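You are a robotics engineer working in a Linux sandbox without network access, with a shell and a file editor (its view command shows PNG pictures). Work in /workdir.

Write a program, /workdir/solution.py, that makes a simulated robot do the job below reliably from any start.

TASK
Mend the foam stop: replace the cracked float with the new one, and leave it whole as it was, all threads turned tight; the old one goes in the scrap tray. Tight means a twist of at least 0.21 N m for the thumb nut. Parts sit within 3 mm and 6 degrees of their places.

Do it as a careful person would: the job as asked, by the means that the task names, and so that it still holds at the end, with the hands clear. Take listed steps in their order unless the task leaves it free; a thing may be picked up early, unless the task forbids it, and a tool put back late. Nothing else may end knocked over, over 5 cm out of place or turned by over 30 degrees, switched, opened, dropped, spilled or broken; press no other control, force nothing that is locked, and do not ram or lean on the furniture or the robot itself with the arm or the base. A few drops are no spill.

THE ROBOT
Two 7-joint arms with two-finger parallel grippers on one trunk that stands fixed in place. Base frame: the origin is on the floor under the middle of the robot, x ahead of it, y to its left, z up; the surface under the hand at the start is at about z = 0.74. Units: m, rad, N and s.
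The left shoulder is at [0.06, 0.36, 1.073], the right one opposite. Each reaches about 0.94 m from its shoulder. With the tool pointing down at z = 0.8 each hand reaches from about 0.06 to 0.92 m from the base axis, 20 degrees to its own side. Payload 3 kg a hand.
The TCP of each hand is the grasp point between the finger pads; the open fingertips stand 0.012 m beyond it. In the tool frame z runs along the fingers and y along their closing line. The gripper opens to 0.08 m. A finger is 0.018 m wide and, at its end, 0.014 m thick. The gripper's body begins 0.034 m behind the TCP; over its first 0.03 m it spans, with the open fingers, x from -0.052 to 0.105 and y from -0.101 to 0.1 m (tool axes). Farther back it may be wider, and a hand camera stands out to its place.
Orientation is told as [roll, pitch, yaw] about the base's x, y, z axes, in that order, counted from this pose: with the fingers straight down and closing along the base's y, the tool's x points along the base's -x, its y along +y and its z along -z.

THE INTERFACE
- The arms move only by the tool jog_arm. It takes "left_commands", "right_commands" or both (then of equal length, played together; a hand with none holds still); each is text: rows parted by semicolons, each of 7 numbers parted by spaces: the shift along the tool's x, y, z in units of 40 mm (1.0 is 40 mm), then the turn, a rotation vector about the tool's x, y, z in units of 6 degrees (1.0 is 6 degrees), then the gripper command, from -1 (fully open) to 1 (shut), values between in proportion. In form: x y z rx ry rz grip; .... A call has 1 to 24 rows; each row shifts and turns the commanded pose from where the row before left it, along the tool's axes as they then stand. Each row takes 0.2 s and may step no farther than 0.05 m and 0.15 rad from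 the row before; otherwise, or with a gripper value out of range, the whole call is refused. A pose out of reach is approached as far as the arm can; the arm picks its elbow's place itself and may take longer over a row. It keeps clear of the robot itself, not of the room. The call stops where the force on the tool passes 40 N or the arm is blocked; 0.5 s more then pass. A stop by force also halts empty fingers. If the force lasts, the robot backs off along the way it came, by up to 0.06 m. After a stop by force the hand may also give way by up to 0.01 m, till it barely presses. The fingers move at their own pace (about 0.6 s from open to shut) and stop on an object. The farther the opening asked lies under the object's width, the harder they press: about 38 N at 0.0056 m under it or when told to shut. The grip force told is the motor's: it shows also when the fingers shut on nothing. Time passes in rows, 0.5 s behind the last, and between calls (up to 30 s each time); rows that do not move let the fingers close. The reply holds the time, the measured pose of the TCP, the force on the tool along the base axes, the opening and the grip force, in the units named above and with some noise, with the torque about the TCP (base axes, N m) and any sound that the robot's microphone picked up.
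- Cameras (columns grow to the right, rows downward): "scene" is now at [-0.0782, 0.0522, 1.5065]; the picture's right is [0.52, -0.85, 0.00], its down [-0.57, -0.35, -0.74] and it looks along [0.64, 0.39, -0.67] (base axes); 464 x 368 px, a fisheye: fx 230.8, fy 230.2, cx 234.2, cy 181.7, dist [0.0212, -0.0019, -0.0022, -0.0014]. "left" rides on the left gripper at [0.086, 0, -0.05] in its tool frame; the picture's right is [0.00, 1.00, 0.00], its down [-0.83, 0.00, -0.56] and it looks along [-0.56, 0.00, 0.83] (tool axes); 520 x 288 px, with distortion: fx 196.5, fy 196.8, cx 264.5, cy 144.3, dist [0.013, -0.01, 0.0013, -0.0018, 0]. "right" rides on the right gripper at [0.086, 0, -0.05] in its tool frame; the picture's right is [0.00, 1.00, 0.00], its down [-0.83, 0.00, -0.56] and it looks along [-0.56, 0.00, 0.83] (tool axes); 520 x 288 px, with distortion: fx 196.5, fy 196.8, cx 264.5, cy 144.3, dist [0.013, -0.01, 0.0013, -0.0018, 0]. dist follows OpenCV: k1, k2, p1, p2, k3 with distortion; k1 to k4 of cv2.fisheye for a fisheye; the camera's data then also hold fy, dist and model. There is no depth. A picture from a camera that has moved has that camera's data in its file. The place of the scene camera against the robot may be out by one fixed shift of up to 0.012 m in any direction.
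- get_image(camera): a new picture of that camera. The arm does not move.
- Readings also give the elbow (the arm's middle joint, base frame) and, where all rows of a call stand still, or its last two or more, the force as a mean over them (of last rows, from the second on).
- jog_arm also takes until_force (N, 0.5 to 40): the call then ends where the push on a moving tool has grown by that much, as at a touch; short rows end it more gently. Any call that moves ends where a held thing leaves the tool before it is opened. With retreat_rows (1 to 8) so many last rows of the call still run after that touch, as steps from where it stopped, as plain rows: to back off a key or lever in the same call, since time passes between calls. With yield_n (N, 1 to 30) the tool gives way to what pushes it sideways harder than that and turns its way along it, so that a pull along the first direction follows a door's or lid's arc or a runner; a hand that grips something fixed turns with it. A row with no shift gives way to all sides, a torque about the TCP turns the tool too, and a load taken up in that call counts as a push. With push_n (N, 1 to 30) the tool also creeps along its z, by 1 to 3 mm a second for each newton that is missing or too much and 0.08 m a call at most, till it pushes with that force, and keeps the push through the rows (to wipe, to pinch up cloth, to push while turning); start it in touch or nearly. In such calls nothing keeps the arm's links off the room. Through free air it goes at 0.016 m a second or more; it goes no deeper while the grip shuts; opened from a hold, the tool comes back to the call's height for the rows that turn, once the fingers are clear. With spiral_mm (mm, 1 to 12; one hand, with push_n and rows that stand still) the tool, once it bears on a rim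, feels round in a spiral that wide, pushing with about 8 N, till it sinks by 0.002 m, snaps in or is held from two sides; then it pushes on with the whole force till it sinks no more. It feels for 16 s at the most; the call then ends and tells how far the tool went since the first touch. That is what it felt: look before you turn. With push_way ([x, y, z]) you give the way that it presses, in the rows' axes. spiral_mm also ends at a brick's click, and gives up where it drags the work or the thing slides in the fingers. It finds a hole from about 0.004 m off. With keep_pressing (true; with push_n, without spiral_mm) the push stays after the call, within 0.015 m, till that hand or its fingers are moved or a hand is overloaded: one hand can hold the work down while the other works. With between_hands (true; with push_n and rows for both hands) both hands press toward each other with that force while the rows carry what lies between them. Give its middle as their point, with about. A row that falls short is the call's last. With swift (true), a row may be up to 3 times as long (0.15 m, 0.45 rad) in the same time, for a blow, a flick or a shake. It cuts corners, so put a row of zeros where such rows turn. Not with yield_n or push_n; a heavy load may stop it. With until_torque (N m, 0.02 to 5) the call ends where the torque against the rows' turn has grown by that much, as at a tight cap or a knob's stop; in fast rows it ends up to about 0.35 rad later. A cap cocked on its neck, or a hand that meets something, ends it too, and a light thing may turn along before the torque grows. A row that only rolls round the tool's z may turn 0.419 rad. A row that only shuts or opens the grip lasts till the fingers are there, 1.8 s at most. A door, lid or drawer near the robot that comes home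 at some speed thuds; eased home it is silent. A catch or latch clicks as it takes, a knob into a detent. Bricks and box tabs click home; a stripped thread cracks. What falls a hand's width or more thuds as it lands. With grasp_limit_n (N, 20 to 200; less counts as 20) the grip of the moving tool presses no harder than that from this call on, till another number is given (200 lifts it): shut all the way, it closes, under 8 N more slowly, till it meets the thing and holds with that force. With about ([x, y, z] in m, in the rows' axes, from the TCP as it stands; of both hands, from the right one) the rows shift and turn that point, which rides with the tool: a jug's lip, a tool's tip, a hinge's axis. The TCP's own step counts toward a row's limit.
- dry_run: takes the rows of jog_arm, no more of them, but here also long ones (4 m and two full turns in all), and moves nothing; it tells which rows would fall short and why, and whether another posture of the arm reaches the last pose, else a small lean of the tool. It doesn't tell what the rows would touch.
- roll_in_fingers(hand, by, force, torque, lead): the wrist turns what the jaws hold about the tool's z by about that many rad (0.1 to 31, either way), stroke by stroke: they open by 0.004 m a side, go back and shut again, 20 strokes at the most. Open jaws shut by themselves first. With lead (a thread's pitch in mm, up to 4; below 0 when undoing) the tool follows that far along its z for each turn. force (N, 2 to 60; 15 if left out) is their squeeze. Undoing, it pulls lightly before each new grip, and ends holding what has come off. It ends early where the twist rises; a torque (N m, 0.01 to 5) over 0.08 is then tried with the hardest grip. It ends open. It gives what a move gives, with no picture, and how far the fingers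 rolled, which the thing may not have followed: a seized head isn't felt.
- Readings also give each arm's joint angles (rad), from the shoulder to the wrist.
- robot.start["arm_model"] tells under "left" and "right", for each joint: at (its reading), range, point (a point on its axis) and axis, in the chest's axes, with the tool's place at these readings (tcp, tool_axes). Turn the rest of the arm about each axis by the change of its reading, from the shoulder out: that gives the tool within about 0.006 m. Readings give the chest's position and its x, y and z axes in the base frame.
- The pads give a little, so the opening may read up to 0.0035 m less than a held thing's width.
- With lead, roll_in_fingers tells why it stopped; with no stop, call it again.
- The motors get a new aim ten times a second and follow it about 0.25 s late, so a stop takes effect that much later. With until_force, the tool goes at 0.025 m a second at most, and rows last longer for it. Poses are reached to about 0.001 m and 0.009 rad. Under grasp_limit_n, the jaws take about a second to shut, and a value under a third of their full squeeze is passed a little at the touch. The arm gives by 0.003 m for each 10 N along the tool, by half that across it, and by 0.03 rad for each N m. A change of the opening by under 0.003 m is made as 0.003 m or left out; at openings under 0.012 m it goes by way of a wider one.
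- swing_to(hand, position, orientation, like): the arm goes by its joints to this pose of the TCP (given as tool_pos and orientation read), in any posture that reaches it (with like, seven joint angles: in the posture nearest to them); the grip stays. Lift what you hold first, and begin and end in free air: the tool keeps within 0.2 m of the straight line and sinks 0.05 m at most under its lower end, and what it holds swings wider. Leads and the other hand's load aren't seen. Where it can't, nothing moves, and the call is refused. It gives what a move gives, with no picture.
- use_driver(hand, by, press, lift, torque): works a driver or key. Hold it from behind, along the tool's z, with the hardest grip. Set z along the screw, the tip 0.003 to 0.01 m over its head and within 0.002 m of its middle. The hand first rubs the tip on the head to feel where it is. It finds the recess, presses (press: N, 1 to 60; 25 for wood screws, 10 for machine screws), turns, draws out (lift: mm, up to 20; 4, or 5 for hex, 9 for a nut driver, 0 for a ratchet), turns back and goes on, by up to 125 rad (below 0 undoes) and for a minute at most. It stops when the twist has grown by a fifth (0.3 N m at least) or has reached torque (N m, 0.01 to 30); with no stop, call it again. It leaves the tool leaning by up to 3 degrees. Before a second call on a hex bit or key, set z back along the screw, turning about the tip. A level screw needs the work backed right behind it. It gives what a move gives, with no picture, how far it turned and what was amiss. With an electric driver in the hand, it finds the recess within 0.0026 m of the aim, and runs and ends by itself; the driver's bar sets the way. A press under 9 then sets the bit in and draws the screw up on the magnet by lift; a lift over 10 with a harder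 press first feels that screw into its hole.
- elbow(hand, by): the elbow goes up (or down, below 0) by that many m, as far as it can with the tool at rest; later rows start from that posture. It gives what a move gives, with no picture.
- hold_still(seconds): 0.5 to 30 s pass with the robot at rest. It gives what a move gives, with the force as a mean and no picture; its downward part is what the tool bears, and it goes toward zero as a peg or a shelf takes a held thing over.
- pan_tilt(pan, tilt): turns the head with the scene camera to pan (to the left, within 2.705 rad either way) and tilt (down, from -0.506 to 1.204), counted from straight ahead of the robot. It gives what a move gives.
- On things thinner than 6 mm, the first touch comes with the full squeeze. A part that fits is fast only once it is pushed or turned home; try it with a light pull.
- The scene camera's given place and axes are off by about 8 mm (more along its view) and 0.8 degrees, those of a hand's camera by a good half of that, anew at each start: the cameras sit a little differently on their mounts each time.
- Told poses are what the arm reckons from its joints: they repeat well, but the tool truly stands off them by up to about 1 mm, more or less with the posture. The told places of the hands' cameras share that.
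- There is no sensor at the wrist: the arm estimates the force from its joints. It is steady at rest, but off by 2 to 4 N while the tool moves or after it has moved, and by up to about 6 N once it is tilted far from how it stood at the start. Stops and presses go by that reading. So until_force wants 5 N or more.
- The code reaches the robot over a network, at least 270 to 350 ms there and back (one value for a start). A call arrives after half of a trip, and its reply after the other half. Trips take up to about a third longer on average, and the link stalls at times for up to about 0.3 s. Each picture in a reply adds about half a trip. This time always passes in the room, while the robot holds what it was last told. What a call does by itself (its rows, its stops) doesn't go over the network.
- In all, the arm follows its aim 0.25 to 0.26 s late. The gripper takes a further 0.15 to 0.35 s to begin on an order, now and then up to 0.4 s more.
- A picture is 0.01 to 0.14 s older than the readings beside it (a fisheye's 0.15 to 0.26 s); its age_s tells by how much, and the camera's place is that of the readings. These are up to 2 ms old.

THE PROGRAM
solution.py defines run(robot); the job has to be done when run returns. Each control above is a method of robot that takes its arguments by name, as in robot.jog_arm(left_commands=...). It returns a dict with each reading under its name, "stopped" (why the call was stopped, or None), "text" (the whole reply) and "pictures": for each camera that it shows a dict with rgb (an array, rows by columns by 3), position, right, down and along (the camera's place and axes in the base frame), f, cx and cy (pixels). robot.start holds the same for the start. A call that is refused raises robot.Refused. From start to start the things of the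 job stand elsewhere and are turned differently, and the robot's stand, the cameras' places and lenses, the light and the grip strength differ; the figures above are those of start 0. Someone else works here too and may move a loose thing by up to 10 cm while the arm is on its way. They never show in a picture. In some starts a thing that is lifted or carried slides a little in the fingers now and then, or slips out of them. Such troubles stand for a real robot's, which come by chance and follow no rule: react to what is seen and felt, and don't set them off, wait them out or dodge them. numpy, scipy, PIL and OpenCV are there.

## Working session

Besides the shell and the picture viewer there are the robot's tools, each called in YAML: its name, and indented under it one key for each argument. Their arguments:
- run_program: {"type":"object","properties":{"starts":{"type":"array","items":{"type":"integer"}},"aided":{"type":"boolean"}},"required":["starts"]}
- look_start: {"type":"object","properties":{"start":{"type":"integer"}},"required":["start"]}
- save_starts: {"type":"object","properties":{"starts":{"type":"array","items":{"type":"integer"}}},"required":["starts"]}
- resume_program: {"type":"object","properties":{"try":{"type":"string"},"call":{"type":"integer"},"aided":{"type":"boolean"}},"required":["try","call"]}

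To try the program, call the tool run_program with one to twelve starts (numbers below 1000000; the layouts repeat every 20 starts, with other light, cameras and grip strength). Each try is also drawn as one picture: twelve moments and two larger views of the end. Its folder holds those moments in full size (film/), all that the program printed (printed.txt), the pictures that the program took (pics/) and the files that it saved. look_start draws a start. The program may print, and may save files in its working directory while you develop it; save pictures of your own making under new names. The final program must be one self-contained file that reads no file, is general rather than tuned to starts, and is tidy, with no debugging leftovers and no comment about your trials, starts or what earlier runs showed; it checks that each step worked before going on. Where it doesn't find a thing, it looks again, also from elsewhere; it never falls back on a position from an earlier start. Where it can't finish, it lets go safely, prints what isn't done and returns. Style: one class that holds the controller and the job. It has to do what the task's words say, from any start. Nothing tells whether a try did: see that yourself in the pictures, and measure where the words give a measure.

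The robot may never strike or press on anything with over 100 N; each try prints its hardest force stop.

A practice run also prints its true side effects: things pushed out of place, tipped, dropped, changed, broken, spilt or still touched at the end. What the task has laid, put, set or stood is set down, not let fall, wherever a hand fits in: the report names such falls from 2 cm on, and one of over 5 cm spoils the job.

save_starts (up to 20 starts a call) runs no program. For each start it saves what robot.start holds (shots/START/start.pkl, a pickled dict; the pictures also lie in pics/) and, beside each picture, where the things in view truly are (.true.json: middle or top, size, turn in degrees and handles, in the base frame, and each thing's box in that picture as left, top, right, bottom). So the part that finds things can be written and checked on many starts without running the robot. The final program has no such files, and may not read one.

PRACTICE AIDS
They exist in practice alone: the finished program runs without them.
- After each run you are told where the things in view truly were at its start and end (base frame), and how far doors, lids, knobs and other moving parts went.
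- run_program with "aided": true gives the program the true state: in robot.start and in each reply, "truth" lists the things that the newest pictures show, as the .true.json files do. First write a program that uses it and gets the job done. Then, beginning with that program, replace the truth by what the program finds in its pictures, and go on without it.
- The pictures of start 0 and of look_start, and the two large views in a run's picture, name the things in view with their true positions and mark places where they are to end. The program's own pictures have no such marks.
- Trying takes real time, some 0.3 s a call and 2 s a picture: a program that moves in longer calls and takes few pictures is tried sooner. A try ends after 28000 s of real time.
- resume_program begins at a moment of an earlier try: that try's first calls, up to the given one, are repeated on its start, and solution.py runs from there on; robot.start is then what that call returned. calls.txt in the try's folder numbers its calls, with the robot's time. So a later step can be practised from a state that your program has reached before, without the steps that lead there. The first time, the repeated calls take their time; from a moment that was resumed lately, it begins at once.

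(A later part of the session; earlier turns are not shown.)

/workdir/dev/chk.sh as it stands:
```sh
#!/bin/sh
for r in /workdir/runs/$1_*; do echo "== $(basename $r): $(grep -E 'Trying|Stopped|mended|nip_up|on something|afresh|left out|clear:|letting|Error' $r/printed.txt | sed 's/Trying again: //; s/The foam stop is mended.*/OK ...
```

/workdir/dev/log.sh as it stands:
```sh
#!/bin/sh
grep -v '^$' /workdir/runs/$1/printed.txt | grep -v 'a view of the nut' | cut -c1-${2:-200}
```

run_program:
  starts: [180,181,182,183,184,185,186,187,188,189,190,191]

```text
start 180: the program ran to its end; ended at 971 s after 352 calls; force stops 0; side effects: none; picture: runs/043_start180/film.png
truly, at the start (base frame, m): new float middle [0.593, 0.144, 0.759], turned -22.0 degrees; sight tube middle [0.525, 0.1, 0.825], turned -90.0 degrees; chamber head middle [0.525, 0.1, 0.87], turned -90.0 degrees; thumb nut middle [0.525, 0.1, 0.893], turned -90.0 degrees; cracked float middle [0.525, 0.1, 0.812], turned -90.0 degrees; fob scrap top [0.669, -0.077, 0.744], turned -93.0 degrees; scrap tray middle [0.669, -0.077, 0.754], turned -93.0 degrees
truly, at the end (base frame, m): new float middle [0.526, 0.1, 0.812], turned -44.0 degrees; sight tube middle [0.525, 0.101, 0.825], turned -16.0 degrees; chamber head middle [0.525, 0.101, 0.87], turned -89.0 degrees; thumb nut middle [0.525, 0.1, 0.893], turned -37.0 degrees; cracked float middle [0.663, -0.076, 0.763], turned -79.0 degrees; fob scrap top [0.669, -0.077, 0.744], turned -93.0 degrees

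start 181: the program ran to its end; ended at 802 s after 243 calls; force stops 0; side effects: none; picture: runs/043_start181/film.png
truly, at the start (base frame, m): new float middle [0.526, 0.044, 0.759], turned 146.0 degrees; sight tube middle [0.625, 0.05, 0.825], turned -90.0 degrees; chamber head middle [0.625, 0.05, 0.87], turned -90.0 degrees; thumb nut middle [0.625, 0.05, 0.893], turned -90.0 degrees; cracked float middle [0.625, 0.05, 0.812], turned -90.0 degrees; fob scrap top [0.564, -0.214, 0.744], turned -99.0 degrees; scrap tray middle [0.564, -0.214, 0.754], turned -99.0 degrees
truly, at the end (base frame, m): new float middle [0.624, 0.051, 0.812], turned 171.0 degrees; sight tube middle [0.625, 0.051, 0.825], turned -90.0 degrees; chamber head middle [0.626, 0.05, 0.87], turned -105.0 degrees; thumb nut middle [0.625, 0.05, 0.893], turned -100.0 degrees; cracked float middle [0.571, -0.216, 0.763], turned 101.0 degrees; fob scrap top [0.564, -0.214, 0.744], turned -99.0 degrees

start 182: the program ran to its end; ended at 832 s after 260 calls; force stops 0; side effects: none; picture: runs/043_start182/film.png
truly, at the start (base frame, m): new float middle [0.758, -0.054, 0.759], turned 158.0 degrees; sight tube middle [0.625, 0.0, 0.825], turned -90.0 degrees; chamber head middle [0.625, 0.0, 0.87], turned -90.0 degrees; thumb nut middle [0.625, 0.0, 0.893], turned -90.0 degrees; cracked float middle [0.625, 0.0, 0.812], turned -90.0 degrees; fob scrap top [0.741, -0.172, 0.744], turned -73.0 degrees
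truly, at the end (base frame, m): new float middle [0.625, 0.001, 0.812], turned 141.0 degrees; sight tube middle [0.625, 0.001, 0.825], turned -101.0 degrees; chamber head middle [0.625, 0.001, 0.87], turned -106.0 degrees; thumb nut middle [0.625, 0.0, 0.893], turned -139.0 degrees; cracked float middle [0.74, -0.167, 0.763], turned -76.0 degrees; fob scrap top [0.742, -0.171, 0.744], turned -73.0 degrees

start 183: the program ran to its end; ended at 768 s after 242 calls; force stops 0; side effects: none; picture: runs/043_start183/film.png
truly, at the start (base frame, m): new float middle [0.502, -0.017, 0.759], turned 36.0 degrees; sight tube middle [0.625, -0.1, 0.825], turned -90.0 degrees; chamber head middle [0.625, -0.1, 0.87], turned -90.0 degrees; thumb nut middle [0.625, -0.1, 0.893], turned -90.0 degrees; cracked float middle [0.625, -0.1, 0.812], turned -90.0 degrees; fob scrap top [0.812, -0.202, 0.744], turned -74.0 degrees
truly, at the end (base frame, m): new float middle [0.626, -0.099, 0.812], turned 24.0 degrees; sight tube middle [0.625, -0.1, 0.825], turned -89.0 degrees; chamber head middle [0.625, -0.101, 0.87], turned -104.0 degrees; thumb nut middle [0.625, -0.1, 0.893], turned -171.0 degrees; cracked float middle [0.812, -0.204, 0.763], turned -63.0 degrees; fob scrap top [0.813, -0.202, 0.744], turned -74.0 degrees

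start 184: the program ran to its end; ended at 831 s after 254 calls; force stops 0; side effects: none; picture: runs/043_start184/film.png
truly, at the start (base frame, m): new float middle [0.406, 0.124, 0.759], turned 107.0 degrees; sight tube middle [0.525, 0.1, 0.825], turned -90.0 degrees; chamber head middle [0.525, 0.1, 0.87], turned -90.0 degrees; thumb nut middle [0.525, 0.1, 0.893], turned -90.0 degrees; cracked float middle [0.525, 0.1, 0.812], turned -90.0 degrees; fob scrap top [0.636, -0.088, 0.744], turned -102.0 degrees; leaflet middle [0.789, 0.335, 0.873], turned -69.0 degrees; scrap tray middle [0.636, -0.088, 0.754], turned -102.0 degrees
truly, at the end (base frame, m): new float middle [0.524, 0.1, 0.812], turned 111.0 degrees; sight tube middle [0.525, 0.1, 0.825], turned -75.0 degrees; chamber head middle [0.525, 0.1, 0.87], turned -137.0 degrees; thumb nut middle [0.525, 0.1, 0.893], turned -134.0 degrees; cracked float middle [0.632, -0.087, 0.763], turned -80.0 degrees; fob scrap top [0.636, -0.088, 0.744], turned -102.0 degrees

start 185: the program ran to its end; ended at 781 s after 239 calls; force stops 0; side effects: none; picture: runs/043_start185/film.png
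truly, at the start (base frame, m): new float middle [0.521, 0.212, 0.759], turned -112.0 degrees; sight tube middle [0.525, 0.05, 0.825], turned -90.0 degrees; chamber head middle [0.525, 0.05, 0.87], turned -90.0 degrees; thumb nut middle [0.525, 0.05, 0.893], turned -90.0 degrees; cracked float middle [0.525, 0.05, 0.812], turned -90.0 degrees; fob scrap top [0.523, -0.22, 0.744], turned -68.0 degrees; scrap tray middle [0.523, -0.22, 0.754], turned -68.0 degrees; leaflet middle [0.786, 0.192, 0.873], turned -63.0 degrees
truly, at the end (base frame, m): new float middle [0.525, 0.051, 0.812], turned -123.0 degrees; sight tube middle [0.525, 0.051, 0.825], turned -105.0 degrees; chamber head middle [0.526, 0.051, 0.87], turned -90.0 degrees; thumb nut middle [0.525, 0.05, 0.893], turned -142.0 degrees; cracked float middle [0.527, -0.218, 0.763], turned 170.0 degrees; fob scrap top [0.523, -0.22, 0.744], turned -68.0 degrees

start 186: the program ran to its end; ended at 857 s after 268 calls; force stops 0; side effects: none; picture: runs/043_start186/film.png
truly, at the start (base frame, m): new float middle [0.427, 0.257, 0.759], turned -119.0 degrees; sight tube middle [0.525, 0.15, 0.825], turned -90.0 degrees; chamber head middle [0.525, 0.15, 0.87], turned -90.0 degrees; thumb nut middle [0.525, 0.15, 0.893], turned -90.0 degrees; cracked float middle [0.525, 0.15, 0.812], turned -90.0 degrees; fob scrap top [0.561, -0.041, 0.744], turned -64.0 degrees; scrap tray middle [0.561, -0.041, 0.754], turned -64.0 degrees
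truly, at the end (base frame, m): new float middle [0.524, 0.15, 0.812], turned -129.0 degrees; sight tube middle [0.525, 0.15, 0.825], turned -105.0 degrees; chamber head middle [0.525, 0.151, 0.87], turned -76.0 degrees; thumb nut middle [0.525, 0.15, 0.893], turned -110.0 degrees; cracked float middle [0.557, -0.043, 0.763], turned -89.0 degrees; fob scrap top [0.562, -0.041, 0.744], turned -64.0 degrees

start 187: the program ran to its end; ended at 814 s after 251 calls; force stops 0; side effects: none; picture: runs/043_start187/film.png
truly, at the start (base frame, m): new float middle [0.619, 0.286, 0.759], turned -152.0 degrees; sight tube middle [0.625, 0.1, 0.825], turned -90.0 degrees; chamber head middle [0.625, 0.1, 0.87], turned -90.0 degrees; thumb nut middle [0.625, 0.1, 0.893], turned -90.0 degrees; cracked float middle [0.625, 0.1, 0.812], turned -90.0 degrees; fob scrap top [0.747, 0.016, 0.744], turned -97.0 degrees
truly, at the end (base frame, m): new float middle [0.625, 0.099, 0.812], turned 41.0 degrees; sight tube middle [0.625, 0.1, 0.825], turned -60.0 degrees; chamber head middle [0.625, 0.101, 0.87], turned -97.0 degrees; thumb nut middle [0.625, 0.1, 0.893], turned -120.0 degrees; cracked float middle [0.741, 0.017, 0.763], turned -71.0 degrees; fob scrap top [0.747, 0.016, 0.744], turned -97.0 degrees

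start 188: the program ran to its end; ended at 842 s after 253 calls; force stops 0; side effects: none; picture: runs/043_start188/film.png
truly, at the start (base frame, m): new float middle [0.514, 0.033, 0.759], turned 84.0 degrees; sight tube middle [0.625, 0.1, 0.825], turned -90.0 degrees; chamber head middle [0.625, 0.1, 0.87], turned -90.0 degrees; thumb nut middle [0.625, 0.1, 0.893], turned -90.0 degrees; cracked float middle [0.625, 0.1, 0.812], turned -90.0 degrees; fob scrap top [0.695, -0.059, 0.744], turned -78.0 degrees; scrap tray middle [0.695, -0.059, 0.754], turned -78.0 degrees; leaflet middle [0.88, 0.264, 0.873], turned -90.0 degrees
truly, at the end (base frame, m): new float middle [0.624, 0.101, 0.812], turned 98.0 degrees; sight tube middle [0.625, 0.101, 0.825], turned -90.0 degrees; chamber head middle [0.625, 0.1, 0.87], turned -104.0 degrees; thumb nut middle [0.625, 0.1, 0.893], turned 39.0 degrees; cracked float middle [0.689, -0.055, 0.763], turned -103.0 degrees; fob scrap top [0.695, -0.058, 0.744], turned -78.0 degrees

start 189: the program ran to its end; ended at 876 s after 301 calls; force stops 0; side effects: none; picture: runs/043_start189/film.png
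truly, at the start (base frame, m): new float middle [0.421, 0.225, 0.759], turned -87.0 degrees; sight tube middle [0.525, 0.15, 0.825], turned -90.0 degrees; chamber head middle [0.525, 0.15, 0.87], turned -90.0 degrees; thumb nut middle [0.525, 0.15, 0.893], turned -90.0 degrees; cracked float middle [0.525, 0.15, 0.812], turned -90.0 degrees; fob scrap top [0.488, -0.101, 0.744], turned -80.0 degrees
truly, at the end (base frame, m): new float middle [0.524, 0.15, 0.812], turned -97.0 degrees; sight tube middle [0.524, 0.15, 0.825], turned -90.0 degrees; chamber head middle [0.525, 0.151, 0.87], turned -107.0 degrees; thumb nut middle [0.525, 0.15, 0.893], turned -126.0 degrees; cracked float middle [0.498, -0.101, 0.763], turned 120.0 degrees; fob scrap top [0.488, -0.101, 0.744], turned -80.0 degrees

start 190: the program ran to its end; ended at 815 s after 242 calls; force stops 0; side effects: none; picture: runs/043_start190/film.png
truly, at the start (base frame, m): new float middle [0.675, 0.224, 0.759], turned 122.0 degrees; sight tube middle [0.575, 0.05, 0.825], turned -90.0 degrees; chamber head middle [0.575, 0.05, 0.87], turned -90.0 degrees; thumb nut middle [0.575, 0.05, 0.893], turned -90.0 degrees; cracked float middle [0.575, 0.05, 0.812], turned -90.0 degrees; fob scrap top [0.577, -0.184, 0.744], turned -124.0 degrees; leaflet middle [0.859, 0.333, 0.873], turned -98.0 degrees; scrap tray middle [0.577, -0.184, 0.754], turned -124.0 degrees
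truly, at the end (base frame, m): new float middle [0.574, 0.049, 0.812], turned 134.0 degrees; sight tube middle [0.575, 0.049, 0.825], turned -91.0 degrees; chamber head middle [0.575, 0.049, 0.87], turned -92.0 degrees; thumb nut middle [0.575, 0.05, 0.893], turned -123.0 degrees; cracked float middle [0.573, -0.183, 0.763], turned -95.0 degrees; fob scrap top [0.577, -0.184, 0.744], turned -124.0 degrees

start 191: the program ran to its end; ended at 906 s after 314 calls; force stops 0; side effects: none; picture: runs/043_start191/film.png
truly, at the start (base frame, m): new float middle [0.655, 0.216, 0.759], turned -23.0 degrees; sight tube middle [0.575, 0.1, 0.825], turned -90.0 degrees; chamber head middle [0.575, 0.1, 0.87], turned -90.0 degrees; thumb nut middle [0.575, 0.1, 0.893], turned -90.0 degrees; cracked float middle [0.575, 0.1, 0.812], turned -90.0 degrees; fob scrap top [0.675, -0.062, 0.744], turned -82.0 degrees
truly, at the end (base frame, m): new float middle [0.575, 0.099, 0.812], turned 175.0 degrees; sight tube middle [0.575, 0.1, 0.825], turned -52.0 degrees; chamber head middle [0.575, 0.101, 0.87], turned -96.0 degrees; thumb nut middle [0.575, 0.1, 0.893], turned -127.0 degrees; cracked float middle [0.67, -0.061, 0.763], turned -107.0 degrees; fob scrap top [0.675, -0.062, 0.744], turned -82.0 degrees
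```

```bash
cd /workdir/dev && ./chk.sh 043
```

```text
== 043_start180: the thumb nut SLIP.|the thumb nut SLIP.|nip right: 0.453|OK|
== 043_start181: nip right: 0.540|OK|
== 043_start182: nip right: 0.473|OK|
== 043_start183: nip right: 0.713|OK|
== 043_start184: something is in the way to the chamber head.|nip right: 0.753|OK|
== 043_start185: nip right: 0.563|OK|
== 043_start186: the thumb nut is not seen where it was.|nip left: 0.617|OK|
== 043_start187: the chamber head SLIP.|nip left: 0.607|OK|
== 043_start188: the thumb nut does not rest as it seemed to.|nip left: 0.567|OK|
== 043_start189: the chamber head SLIP.|the thumb nut SLIP.|the thumb nut SLIP.|nip left: 0.667|OK|
== 043_start190: nip right: 0.540|OK|
== 043_start191: the sight tube SLIP.|the sight tube SLIP.|something is in the way to the chamber head.|nip right: 0.620|OK|
```

```bash
cd /workdir/dev; for s in 184 191; do echo "=== $s"; grep -B7 -A12 'in the way' ../runs/043_start$s/printed.txt | cut -c1-200; done; echo; ./log.sh 043_start180 170 | sed -n '/SLIP\|slipped/,$p' | grep -E 'pick|put_|Trying|confirm|search' | head -70
```

```text
=== 184
[173 t=518]   confirm right tube: sc 0.52 [0.5249 0.1012 0.8259] ax [0. 0. 1.] sure True
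=== step 8 at call 173
[173 t=518] pick head True
[176 t=526]   choose the chamber head: left [ 0.5612  0.2881  0.7557  0.      0.     -0.9279] cost [0.35] of 140
[179 t=531]   confirm left head: sc 0.87 [0.5607 0.2883 0.753 ] ax [0. 0. 1.] sure True
[181 t=537]   lower left: by 0.0848 touched True z 0.7781 F [-0.4, -0.8, 0.7]
[182 t=538]   lower left: by 0.0221 touched True z 0.7782 F [-1.4, 1.3, 0.9]
Trying again: something is in the way to the chamber head.
[182 t=538] recover 
[183 t=540] pick head True
[184 t=540]   choose the chamber head: left [ 0.5607  0.2883  0.756   0.      0.     -1.4512] cost [1.34] of 140
[187 t=544]   confirm left head: sc 0.78 [0.506  0.2807 0.7524] ax [0. 0. 1.] sure True
[188 t=544]   choose the chamber head: left [ 0.506   0.2807  0.7554  0.      0.     -1.485 ] cost [0.32] of 144
[190 t=548]   confirm left head: sc 0.84 [0.5057 0.2805 0.7526] ax [0. 0. 1.] sure True
[192 t=554]   lower left: by 0.0852 touched False z 0.7558 F [-1.9, 1.4, 1.3]
[193 t=554]   confirm left head: sc 0.63 [0.5054 0.2807 0.7526] ax [0. 0. 1.] sure True
[194 t=556]   close_jaws left: 0.0502 -> 0.0536 19.4 N
[196 t=558]   inspect : head sc 0.56 0.56 c [ 0.0069 -0.      3.6369] ax [-0.003  0.    -1.   ]
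[196 t=558] put_on_rod 
[197 t=558]   choose the rod: left [ 0.5251  0.1009  0.8734  0.     -0.005  -1.5555] cost [0.01] of 21
=== 191
[236 t=609]   confirm left tube: sc 0.54 [0.5761 0.0991 0.8272] ax [0. 0. 1.] sure True
=== step 8 at call 236
[236 t=609] pick head True
[239 t=617]   choose the chamber head: right [0.4135 0.0556 0.7543 0.     0.     0.6041] cost [0.15] of 154
[242 t=623]   confirm right head: sc 0.94 [0.4142 0.0554 0.7521] ax [0. 0. 1.] sure True
[244 t=628]   lower right: by 0.0841 touched True z 0.7781 F [-0.6, 2.8, 3.2]
[245 t=629]   lower right: by 0.0228 touched True z 0.7781 F [0.9, 3.7, 0.7]
Trying again: something is in the way to the chamber head.
[245 t=629] recover 
[246 t=632] pick head True
[247 t=632]   choose the chamber head: right [0.4142 0.0554 0.7551 0.     0.     1.1266] cost [1.15] of 153
[250 t=635]   confirm right head: sc 0.86 [0.3875 0.1042 0.7525] ax [0. 0. 1.] sure True
[251 t=635]   choose the chamber head: right [0.3875 0.1042 0.7555 0.     0.     1.2182] cost [0.12] of 160
[253 t=639]   confirm right head: sc 0.88 [0.3866 0.1044 0.7525] ax [0. 0. 1.] sure True
[255 t=645]   lower right: by 0.0852 touched False z 0.7556 F [-1.2, 0.8, 1.1]
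[256 t=645]   confirm right head: sc 0.63 [0.3865 0.1042 0.7518] ax [0. 0. 1.] sure True
[257 t=647]   close_jaws right: 0.0502 -> 0.0528 19.6 N
[259 t=649]   inspect : head sc 0.49 0.44 c [0.6561 0.     4.9614] ax [ 0.  0. -1.]
[259 t=649] put_on_rod 
[260 t=649]   choose the rod: right [0.5744 0.1004 0.8737 0.     0.     1.2532] cost [2.19] of 21

Trying again: the thumb nut has slipped out of the fingers.
[61 t=284] search thumb nut
[122 t=378] pick nut False
[128 t=384]   confirm right nut: sc 0.65 [ 0.2225 -0.5393  0.7566] ax [ 0.984  -0.1724  0.0446] sure True
[131 t=391]   confirm right nut: sc 0.61 [ 0.2213 -0.5388  0.757 ] ax [ 0.9834 -0.1711  0.0604] sure True
[134 t=397] put_aside 
[145 t=423]   confirm right nut: sc 0.61 [ 0.4979 -0.132   0.7592] ax [0.9451 0.3248 0.0358] sure True
[145 t=423] pick nut False
[148 t=427]   confirm right nut: sc 0.7 [ 0.4989 -0.1319  0.7594] ax [0.9283 0.3718 0.0007] sure True
[151 t=433]   confirm right nut: sc 0.58 [ 0.4994 -0.1317  0.7568] ax [0.9362 0.3512 0.0132] sure True
[154 t=439] put_aside 
[163 t=457]   confirm right nut: sc 0.84 [ 0.457  -0.0961  0.7511] ax [0. 0. 1.] sure True
[163 t=457] pick head False
[171 t=471] put_aside 
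[180 t=488]   confirm right head: sc 0.83 [0.3717 0.0345 0.7525] ax [0. 0. 1.] sure True
[180 t=488] pick tube False
[188 t=505] put_aside 
[197 t=525]   confirm right tube: sc 0.78 [ 0.5405 -0.216   0.781 ] ax [0. 0. 1.] sure True
[197 t=525] pick old False
[206 t=544] put_in_tray 
[206 t=544] search scrap tray
[220 t=567]   confirm right old: sc 0.59 [ 0.6617 -0.0753  0.7599] ax [0. 0. 1.] sure True
[220 t=567] search scrap tray
[224 t=572] pick new True
[230 t=585]   confirm left new: sc 0.75 [0.5922 0.1443 0.7591] ax [0. 0. 1.] sure True
[233 t=592]   confirm left new: sc 0.76 [0.5925 0.1443 0.7587] ax [0. 0. 1.] sure True
[236 t=597] put_on_rod 
[247 t=621]   confirm left new: sc 0.63 [0.525  0.1008 0.8124] ax [0. 0. 1.] sure True
[247 t=621] pick tube True
[253 t=632]   confirm right tube: sc 0.82 [ 0.5402 -0.2169  0.7808] ax [0. 0. 1.] sure True
[256 t=638]   confirm right tube: sc 0.76 [ 0.5402 -0.2165  0.7791] ax [0. 0. 1.] sure True
[259 t=642] put_on_rod 
[270 t=669]   confirm right tube: sc 0.61 [0.5251 0.1003 0.8246] ax [0. 0. 1.] sure True
[270 t=669] pick head True
[274 t=674]   confirm right head: sc 0.75 [0.3721 0.034  0.7522] ax [0. 0. 1.] sure True
[277 t=680]   confirm right head: sc 0.58 [0.3726 0.0342 0.751 ] ax [0. 0. 1.] sure True
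[280 t=685] put_on_rod 
[290 t=704]   confirm right head: sc 0.75 [0.5243 0.1003 0.8682] ax [0. 0. 1.] sure True
[290 t=704] pick nut True
[294 t=710]   confirm right nut: sc 0.8 [ 0.4574 -0.0962  0.7508] ax [0. 0. 1.] sure True
[297 t=716]   confirm right nut: sc 0.67 [ 0.4588 -0.0965  0.7496] ax [0. 0. 1.] sure True
Trying again: the thumb nut has slipped out of the fingers.
[302 t=727] search thumb nut
[306 t=730] pick nut True
[310 t=736]   confirm right nut: sc 0.88 [ 0.4591 -0.0962  0.75  ] ax [0. 0. 1.] sure True
[313 t=742]   confirm right nut: sc 0.71 [ 0.4598 -0.0967  0.7492] ax [0. 0. 1.] sure True
[316 t=747] put_on_rod 
[326 t=764]   confirm right nut: sc 0.88 [0.5247 0.0994 0.899 ] ax [0. 0. 1.] sure True
```

```bash
cd /workdir/dev; cp main.py main_043.py; python -m pyflakes main.py 2>&1 | head; awk 'length>120{print FILENAME": "FNR": "length}' main.py
python - <<'E'
import ast,re,collections
s=open('/workdir/dev/main.py').read(); t=ast.parse(s)
names=[n.name for n in ast.walk(t) if isinstance(n,(ast.FunctionDef,ast.ClassDef))]
for n in t.body:
    if isinstance(n,ast.Assign):
        names+=[x.id for x in ast.walk(n.targets[0]) if isinstance(x,ast.Name)]
names+=set(re.findall(r'self\.(\w+)',s))
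print('used once:',[n for n in set(names) if len(re.findall(r'\b'+n+r'\b',s))<2])
for f in ast.walk(t):
    if isinstance(f,ast.FunctionDef):
        st={x.id for x in ast.walk(f) if isinstance(x,ast.Name) and isinstance(x.ctx,ast.Store)}|{a.arg for a in f.args.args}
        ld={x.id for x in ast.walk(f) if isinstance(x,ast.Name) and isinstance(x.ctx,ast.Load)}
        if st-ld-{'_','self'}: print('unused in',f.name,st-ld-{'_','self'})
print(re.findall(r'(?i)\b(?:truth|open\(|pickle|debug|trial|todo|start \d)\w*',s)); print(len(s.splitlines()),'lines')
E
grep -n 'print(' main.py; sed -n 1,56p main.py; cp main.py ../solution.py; cmp main.py ../solution.py
```

```text
python3.13: No module named pyflakes
used once: ['__init__']
[]
1203 lines
838:                print(f"One view is left out: {trouble}.")
1051:        print(f"The {PARTS[held.name].label} does not go onto its seat; it is taken afresh.")
1096:                print(f"Trying again: {trouble}.")
1166:            print(f"While letting go: {trouble}.")
1193:            print("The foam stop is mended, and the cracked float lies in the scrap tray.")
1195:            print(f"Stopped: {trouble}. Not done: {', '.join(title for title, _ in steps)}.")
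1199:            print(f"The hands are not clear: {trouble}.")
"""Mends the foam stop: the thumb nut, the head and the sight tube come off, the cracked float goes into
the scrap tray, the new float goes onto the rod, and the rest goes back with the nut turned tight.

The hand cameras are calibrated on the nut; parts are found by fitting the edges of their turned shapes
to the pictures. A hand's pose is [x, y, z, roll, tilt, yaw], as the robot reads it.
"""
from functools import cache
from itertools import product
from types import SimpleNamespace

import cv2
import numpy as np
from scipy.spatial.transform import Rotation

UP = np.array([0.0, 0.0, 1.0])
SIDE = {"left": 1, "right": -1}
SHOULDER = {hand: np.array([0.06, 0.36 * side]) for hand, side in SIDE.items()}
SHOULDER_HEIGHT, UPPER_ARM, FOREARM, WRIST_OFFSET, HAND_LENGTH = 1.073, 0.327, 0.393, 0.088, 0.207
WRIST_TURNS = np.radians(np.arange(-105, 196, 15))  # yaw of the right hand against its arm; the left is mirrored
TILT, BACK_TILT = 0.87, -0.45  # how far a hand can lean either way at the table; TILT takes the palm past the rod
HOVER = 0.085  # height over a grip from which a part is looked at
SQUEEZE = 0.003  # the jaws close only this far under a part's width, so that they cannot flick it away
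HOLDING = 12  # grip force from which the fingers have a part
WOOD = (0.32, 0.38)  # the table's colour, to which pictures are balanced: log of red over green, and of green over blue
FAINT = 0.23  # share of its edges by which a part counts as seen where it is known to be


def turned_part(label, sections, seat, tilt, rise, plain, reversible):
    """A round part: its half sections (radius and height in mm, anticlockwise), the height of its middle
    over the table when fitted, the hand's tilt and height over that middle for fitting it, and the share
    of its edges by which it counts as seen anywhere."""
    sections = np.array(sections, float) / 1000
    return SimpleNamespace(label=label, sections=sections, radius=sections[..., 0].max(), half=sections[..., 1].max(),
                           seat=seat, tilt=tilt, rise=rise, plain=plain, reversible=reversible)


NUT = [[(4.2, -10), (9, -10), (9, -3.7), (16.4, -3.7), (16.4, 10), (4.2, 10)]]
HEAD = [[(4.3, -13), (18, -13), (18, -3.2), (26.6, -3.2), (26.5, 13), (4.3, 13)]]
TUBE = [[(21.9, h), (25.3, h), (25.3, h + 1.4), (21.9, h + 1.4)] for h in (-40, 38.6)]  # its two frosted rims
FLOAT = [[(4.8, -17.2), (6.6, -19), (12, -19), (17, -13.8), (17, 13.8), (12, 19), (6.6, 19), (4.8, 17.2)]]
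PARTS = {
    "nut": turned_part("thumb nut", NUT, 0.153, 0.0, 0.005, 0.35, False),
    "head": turned_part("chamber head", HEAD, 0.130, 0.0, 0.003, 0.45, False),
    "tube": turned_part("sight tube", TUBE, 0.085, TILT, 0.024, 0.46, True),
    "old": turned_part("cracked float", FLOAT, 0.072, TILT, 0.008, 0.4, True),
    "new": turned_part("new float", FLOAT, 0.072, TILT, 0.007, 0.35, True),
}
ROD_TOP, THREAD, PITCH_MM, TIGHT = 0.157, 0.007, 1.25, 0.21  # THREAD: the nut's travel from loose to home
TWIST_ERROR = 0.1  # how far the arm's estimate of a twist may be out
PLATE, TRAY, TRAY_HEIGHT, TRAY_FLOOR = (0.14, 0.10), (0.13, 0.10), 0.028, 0.004
TALL, TALL_LEAN = 0.28, 0.28  # height granted to the leaflet, and the slope by which its face leans away at least

CELL = 0.003
GRID = np.stack(np.meshgrid(np.arange(0.12, 1.1, CELL), np.arange(-0.7, 0.7, CELL), indexing="ij"), axis=-1)
```

run_program:
  starts: [192,193,194,195,196,197,198,199,200,201,202,203]

```text
start 192: the program ran to its end; ended at 789 s after 248 calls; force stops 0; side effects: none; picture: runs/044_start192/film.png
truly, at the start (base frame, m): new float middle [0.344, 0.049, 0.759], turned 46.0 degrees; sight tube middle [0.525, 0.05, 0.825], turned -90.0 degrees; chamber head middle [0.525, 0.05, 0.87], turned -90.0 degrees; thumb nut middle [0.525, 0.05, 0.893], turned -90.0 degrees; cracked float middle [0.525, 0.05, 0.812], turned -90.0 degrees; fob scrap top [0.73, -0.081, 0.744], turned -86.0 degrees; leaflet middle [0.862, 0.225, 0.873], turned -90.0 degrees
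truly, at the end (base frame, m): new float middle [0.524, 0.05, 0.812], turned 47.0 degrees; sight tube middle [0.525, 0.05, 0.825], turned -91.0 degrees; chamber head middle [0.526, 0.05, 0.87], turned -91.0 degrees; thumb nut middle [0.525, 0.05, 0.893], turned -147.0 degrees; cracked float middle [0.725, -0.081, 0.763], turned -64.0 degrees; fob scrap top [0.73, -0.081, 0.744], turned -86.0 degrees
The foam stop is mended, and the cracked float lies in the scrap tray.

start 193: the program ran to its end; ended at 804 s after 241 calls; force stops 0; side effects: none; picture: runs/044_start193/film.png
truly, at the start (base frame, m): new float middle [0.368, 0.208, 0.759], turned -126.0 degrees; sight tube middle [0.525, 0.1, 0.825], turned -90.0 degrees; chamber head middle [0.525, 0.1, 0.87], turned -90.0 degrees; thumb nut middle [0.525, 0.1, 0.893], turned -90.0 degrees; cracked float middle [0.525, 0.1, 0.812], turned -90.0 degrees; fob scrap top [0.626, -0.124, 0.744], turned -81.0 degrees; scrap tray middle [0.626, -0.124, 0.754], turned -81.0 degrees; leaflet middle [0.865, 0.285, 0.873], turned -82.0 degrees
truly, at the end (base frame, m): new float middle [0.524, 0.101, 0.812], turned -128.0 degrees; sight tube middle [0.525, 0.099, 0.825], turned 179.0 degrees; chamber head middle [0.524, 0.1, 0.87], turned -91.0 degrees; thumb nut middle [0.525, 0.1, 0.893], turned -97.0 degrees; cracked float middle [0.622, -0.122, 0.763], turned -82.0 degrees; fob scrap top [0.627, -0.124, 0.744], turned -81.0 degrees
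The foam stop is mended, and the cracked float lies in the scrap tray.

start 194: the program ran to its end; ended at 783 s after 235 calls; force stops 0; side effects: none; picture: runs/044_start194/film.png
truly, at the start (base frame, m): new float middle [0.484, 0.222, 0.759], turned -40.0 degrees; sight tube middle [0.575, -0.05, 0.825], turned -90.0 degrees; chamber head middle [0.575, -0.05, 0.87], turned -90.0 degrees; thumb nut middle [0.575, -0.05, 0.893], turned -90.0 degrees; cracked float middle [0.575, -0.05, 0.812], turned -90.0 degrees; fob scrap top [0.704, -0.236, 0.744], turned -120.0 degrees; leaflet middle [0.872, 0.261, 0.873], turned -96.0 degrees
truly, at the end (base frame, m): new float middle [0.575, -0.048, 0.812], turned -79.0 degrees; sight tube middle [0.575, -0.05, 0.825], turned -77.0 degrees; chamber head middle [0.576, -0.05, 0.87], turned -91.0 degrees; thumb nut middle [0.575, -0.05, 0.893], turned -141.0 degrees; cracked float middle [0.701, -0.233, 0.763], turned -65.0 degrees; fob scrap top [0.704, -0.236, 0.744], turned -120.0 degrees
The foam stop is mended, and the cracked float lies in the scrap tray.

start 195: the program ran to its end; ended at 793 s after 254 calls; force stops 0; side effects: none; picture: runs/044_start195/film.png
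truly, at the start (base frame, m): new float middle [0.561, 0.275, 0.759], turned 154.0 degrees; sight tube middle [0.525, 0.1, 0.825], turned -90.0 degrees; chamber head middle [0.525, 0.1, 0.87], turned -90.0 degrees; thumb nut middle [0.525, 0.1, 0.893], turned -90.0 degrees; cracked float middle [0.525, 0.1, 0.812], turned -90.0 degrees; fob scrap top [0.606, -0.135, 0.744], turned -103.0 degrees; scrap tray middle [0.606, -0.135, 0.754], turned -103.0 degrees; leaflet middle [0.842, 0.299, 0.873], turned -93.0 degrees
truly, at the end (base frame, m): new float middle [0.526, 0.101, 0.812], turned 134.0 degrees; sight tube middle [0.525, 0.101, 0.825], turned 4.0 degrees; chamber head middle [0.525, 0.101, 0.87], turned -104.0 degrees; thumb nut middle [0.525, 0.1, 0.893], turned -117.0 degrees; cracked float middle [0.601, -0.134, 0.763], turned -83.0 degrees; fob scrap top [0.607, -0.135, 0.744], turned -103.0 degrees
Trying again: the thumb nut is not seen where it was.
The foam stop is mended, and the cracked float lies in the scrap tray.

start 196: the program ran to its end; ended at 881 s after 297 calls; force stops 0; side effects: none; picture: runs/044_start196/film.png
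truly, at the start (base frame, m): new float middle [0.548, 0.025, 0.759], turned -114.0 degrees; sight tube middle [0.675, 0.05, 0.825], turned -90.0 degrees; chamber head middle [0.675, 0.05, 0.87], turned -90.0 degrees; thumb nut middle [0.675, 0.05, 0.893], turned -90.0 degrees; cracked float middle [0.675, 0.05, 0.812], turned -90.0 degrees; fob scrap top [0.634, -0.172, 0.744], turned -116.0 degrees; scrap tray middle [0.634, -0.172, 0.754], turned -116.0 degrees
truly, at the end (base frame, m): new float middle [0.674, 0.05, 0.812], turned -103.0 degrees; sight tube middle [0.675, 0.049, 0.825], turned -110.0 degrees; chamber head middle [0.675, 0.049, 0.87], turned -128.0 degrees; thumb nut middle [0.675, 0.05, 0.893], turned -102.0 degrees; cracked float middle [0.633, -0.171, 0.763], turned -89.0 degrees; fob scrap top [0.634, -0.172, 0.744], turned -116.0 degrees
Trying again: the chamber head has slipped out of the fingers.
Trying again: the chamber head has slipped out of the fingers.
Trying again: the chamber head has slipped out of the fingers.
The foam stop is mended, and the cracked float lies in the scrap tray.

start 197: the program ran to its end; ended at 765 s after 236 calls; force stops 0; side effects: none; picture: runs/044_start197/film.png
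truly, at the start (base frame, m): new float middle [0.599, 0.198, 0.759], turned -71.0 degrees; sight tube middle [0.625, 0.0, 0.825], turned -90.0 degrees; chamber head middle [0.625, 0.0, 0.87], turned -90.0 degrees; thumb nut middle [0.625, 0.0, 0.893], turned -90.0 degrees; cracked float middle [0.625, 0.0, 0.812], turned -90.0 degrees; fob scrap top [0.586, -0.226, 0.744], turned -99.0 degrees; scrap tray middle [0.586, -0.226, 0.754], turned -99.0 degrees; leaflet middle [0.957, 0.31, 0.873], turned -64.0 degrees
truly, at the end (base frame, m): new float middle [0.624, 0.0, 0.812], turned -83.0 degrees; sight tube middle [0.625, 0.001, 0.825], turned -105.0 degrees; chamber head middle [0.625, 0.001, 0.87], turned -90.0 degrees; thumb nut middle [0.625, 0.0, 0.893], turned -130.0 degrees; cracked float middle [0.595, -0.228, 0.763], turned 102.0 degrees; fob scrap top [0.586, -0.225, 0.744], turned -99.0 degrees
The foam stop is mended, and the cracked float lies in the scrap tray.

start 198: the program ran to its end; ended at 790 s after 241 calls; force stops 0; side effects: none; picture: runs/044_start198/film.png
truly, at the start (base frame, m): new float middle [0.44, 0.331, 0.759], turned 16.0 degrees; sight tube middle [0.525, 0.1, 0.825], turned -90.0 degrees; chamber head middle [0.525, 0.1, 0.87], turned -90.0 degrees; thumb nut middle [0.525, 0.1, 0.893], turned -90.0 degrees; cracked float middle [0.525, 0.1, 0.812], turned -90.0 degrees; fob scrap top [0.566, -0.128, 0.744], turned -59.0 degrees; leaflet middle [0.814, 0.347, 0.873], turned -89.0 degrees; scrap tray middle [0.566, -0.128, 0.754], turned -59.0 degrees
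truly, at the end (base frame, m): new float middle [0.525, 0.099, 0.812], turned -68.0 degrees; sight tube middle [0.525, 0.101, 0.825], turned -75.0 degrees; chamber head middle [0.525, 0.101, 0.87], turned -89.0 degrees; thumb nut middle [0.525, 0.1, 0.893], turned -147.0 degrees; cracked float middle [0.572, -0.125, 0.763], turned 159.0 degrees; fob scrap top [0.567, -0.128, 0.744], turned -59.0 degrees
The foam stop is mended, and the cracked float lies in the scrap tray.

start 199: the program ran to its end; ended at 804 s after 248 calls; force stops 0; side effects: none; picture: runs/044_start199/film.png
truly, at the start (base frame, m): new float middle [0.687, 0.277, 0.759], turned -70.0 degrees; sight tube middle [0.525, 0.1, 0.825], turned -90.0 degrees; chamber head middle [0.525, 0.1, 0.87], turned -90.0 degrees; thumb nut middle [0.525, 0.1, 0.893], turned -90.0 degrees; cracked float middle [0.525, 0.1, 0.812], turned -90.0 degrees; fob scrap top [0.66, -0.061, 0.744], turned -59.0 degrees; scrap tray middle [0.66, -0.061, 0.754], turned -59.0 degrees
truly, at the end (base frame, m): new float middle [0.524, 0.1, 0.812], turned -49.0 degrees; sight tube middle [0.525, 0.1, 0.825], turned -91.0 degrees; chamber head middle [0.525, 0.101, 0.87], turned -105.0 degrees; thumb nut middle [0.525, 0.1, 0.893], turned 153.0 degrees; cracked float middle [0.66, -0.054, 0.763], turned -124.0 degrees; fob scrap top [0.66, -0.061, 0.744], turned -59.0 degrees
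The foam stop is mended, and the cracked float lies in the scrap tray.

start 200: the program ran to its end; ended at 776 s after 241 calls; force stops 0; side effects: none; picture: runs/044_start200/film.png
truly, at the start (base frame, m): new float middle [0.593, 0.144, 0.759], turned -22.0 degrees; sight tube middle [0.525, 0.1, 0.825], turned -90.0 degrees; chamber head middle [0.525, 0.1, 0.87], turned -90.0 degrees; thumb nut middle [0.525, 0.1, 0.893], turned -90.0 degrees; cracked float middle [0.525, 0.1, 0.812], turned -90.0 degrees; fob scrap top [0.669, -0.077, 0.744], turned -93.0 degrees; scrap tray middle [0.669, -0.077, 0.754], turned -93.0 degrees
truly, at the end (base frame, m): new float middle [0.526, 0.1, 0.812], turned -37.0 degrees; sight tube middle [0.525, 0.1, 0.825], turned -93.0 degrees; chamber head middle [0.526, 0.1, 0.87], turned -75.0 degrees; thumb nut middle [0.525, 0.1, 0.893], turned -142.0 degrees; cracked float middle [0.664, -0.076, 0.763], turned -80.0 degrees; fob scrap top [0.669, -0.077, 0.744], turned -93.0 degrees
The foam stop is mended, and the cracked float lies in the scrap tray.

start 201: the program ran to its end; ended at 888 s after 291 calls; force stops 0; side effects: none; picture: runs/044_start201/film.png
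truly, at the start (base frame, m): new float middle [0.526, 0.045, 0.759], turned 146.0 degrees; sight tube middle [0.625, 0.05, 0.825], turned -90.0 degrees; chamber head middle [0.625, 0.05, 0.87], turned -90.0 degrees; thumb nut middle [0.625, 0.05, 0.893], turned -90.0 degrees; cracked float middle [0.625, 0.05, 0.812], turned -90.0 degrees; fob scrap top [0.564, -0.214, 0.744], turned -99.0 degrees; scrap tray middle [0.564, -0.214, 0.754], turned -99.0 degrees; leaflet middle [0.94, 0.247, 0.873], turned -97.0 degrees
truly, at the end (base frame, m): new float middle [0.624, 0.051, 0.812], turned 129.0 degrees; sight tube middle [0.625, 0.051, 0.825], turned -86.0 degrees; chamber head middle [0.626, 0.05, 0.87], turned -92.0 degrees; thumb nut middle [0.625, 0.05, 0.893], turned -125.0 degrees; cracked float middle [0.569, -0.215, 0.763], turned 102.0 degrees; fob scrap top [0.564, -0.214, 0.744], turned -99.0 degrees
Trying again: the new float has slipped out of the fingers.
Trying again: the chamber head is not seen where it was.
Trying again: the chamber head has slipped out of the fingers.
The foam stop is mended, and the cracked float lies in the scrap tray.

start 202: the program ran to its end; ended at 796 s after 255 calls; force stops 0; side effects: none; picture: runs/044_start202/film.png
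truly, at the start (base frame, m): new float middle [0.758, -0.054, 0.759], turned 158.0 degrees; sight tube middle [0.625, 0.0, 0.825], turned -90.0 degrees; chamber head middle [0.625, 0.0, 0.87], turned -90.0 degrees; thumb nut middle [0.625, 0.0, 0.893], turned -90.0 degrees; cracked float middle [0.625, 0.0, 0.812], turned -90.0 degrees; fob scrap top [0.741, -0.172, 0.744], turned -73.0 degrees; scrap tray middle [0.741, -0.172, 0.754], turned -73.0 degrees; leaflet middle [0.934, 0.218, 0.873], turned -71.0 degrees
truly, at the end (base frame, m): new float middle [0.626, 0.001, 0.812], turned 140.0 degrees; sight tube middle [0.625, 0.0, 0.825], turned -101.0 degrees; chamber head middle [0.625, -0.001, 0.87], turned -105.0 degrees; thumb nut middle [0.625, 0.0, 0.893], turned -139.0 degrees; cracked float middle [0.741, -0.17, 0.763], turned -76.0 degrees; fob scrap top [0.742, -0.172, 0.744], turned -73.0 degrees
The foam stop is mended, and the cracked float lies in the scrap tray.

start 203: the program ran to its end; ended at 761 s after 234 calls; force stops 0; side effects: none; picture: runs/044_start203/film.png
truly, at the start (base frame, m): new float middle [0.502, -0.017, 0.759], turned 36.0 degrees; sight tube middle [0.625, -0.1, 0.825], turned -90.0 degrees; chamber head middle [0.625, -0.1, 0.87], turned -90.0 degrees; thumb nut middle [0.625, -0.1, 0.893], turned -90.0 degrees; cracked float middle [0.625, -0.1, 0.812], turned -90.0 degrees; fob scrap top [0.812, -0.202, 0.744], turned -74.0 degrees
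truly, at the end (base frame, m): new float middle [0.626, -0.101, 0.812], turned 24.0 degrees; sight tube middle [0.625, -0.1, 0.825], turned -90.0 degrees; chamber head middle [0.625, -0.1, 0.87], turned -104.0 degrees; thumb nut middle [0.625, -0.1, 0.893], turned -149.0 degrees; cracked float middle [0.81, -0.202, 0.763], turned -56.0 degrees; fob scrap top [0.813, -0.202, 0.744], turned -74.0 degrees
The foam stop is mended, and the cracked float lies in the scrap tray.
```

```bash
cd /workdir/dev && for r in ../runs/044_*; do echo "== $(basename $r): $(grep -v '^$' $r/printed.txt | tr '\n' '|')"; done
```

```text
== 044_start192: The foam stop is mended, and the cracked float lies in the scrap tray.|
== 044_start193: The foam stop is mended, and the cracked float lies in the scrap tray.|
== 044_start194: The foam stop is mended, and the cracked float lies in the scrap tray.|
== 044_start195: Trying again: the thumb nut is not seen where it was.|The foam stop is mended, and the cracked float lies in the scrap tray.|
== 044_start196: Trying again: the chamber head has slipped out of the fingers.|Trying again: the chamber head has slipped out of the fingers.|Trying again: the chamber head has slipped out of the fingers.|The foam stop is mended, and the cracked float lies in the scrap tray.|
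== 044_start197: The foam stop is mended, and the cracked float lies in the scrap tray.|
== 044_start198: The foam stop is mended, and the cracked float lies in the scrap tray.|
== 044_start199: The foam stop is mended, and the cracked float lies in the scrap tray.|
== 044_start200: The foam stop is mended, and the cracked float lies in the scrap tray.|
== 044_start201: Trying again: the new float has slipped out of the fingers.|Trying again: the chamber head is not seen where it was.|Trying again: the chamber head has slipped out of the fingers.|The foam stop is mended, and the cracked float lies in the scrap tray.|
== 044_start202: The foam stop is mended, and the cracked float lies in the scrap tray.|
== 044_start203: The foam stop is mended, and the cracked float lies in the scrap tray.|
```

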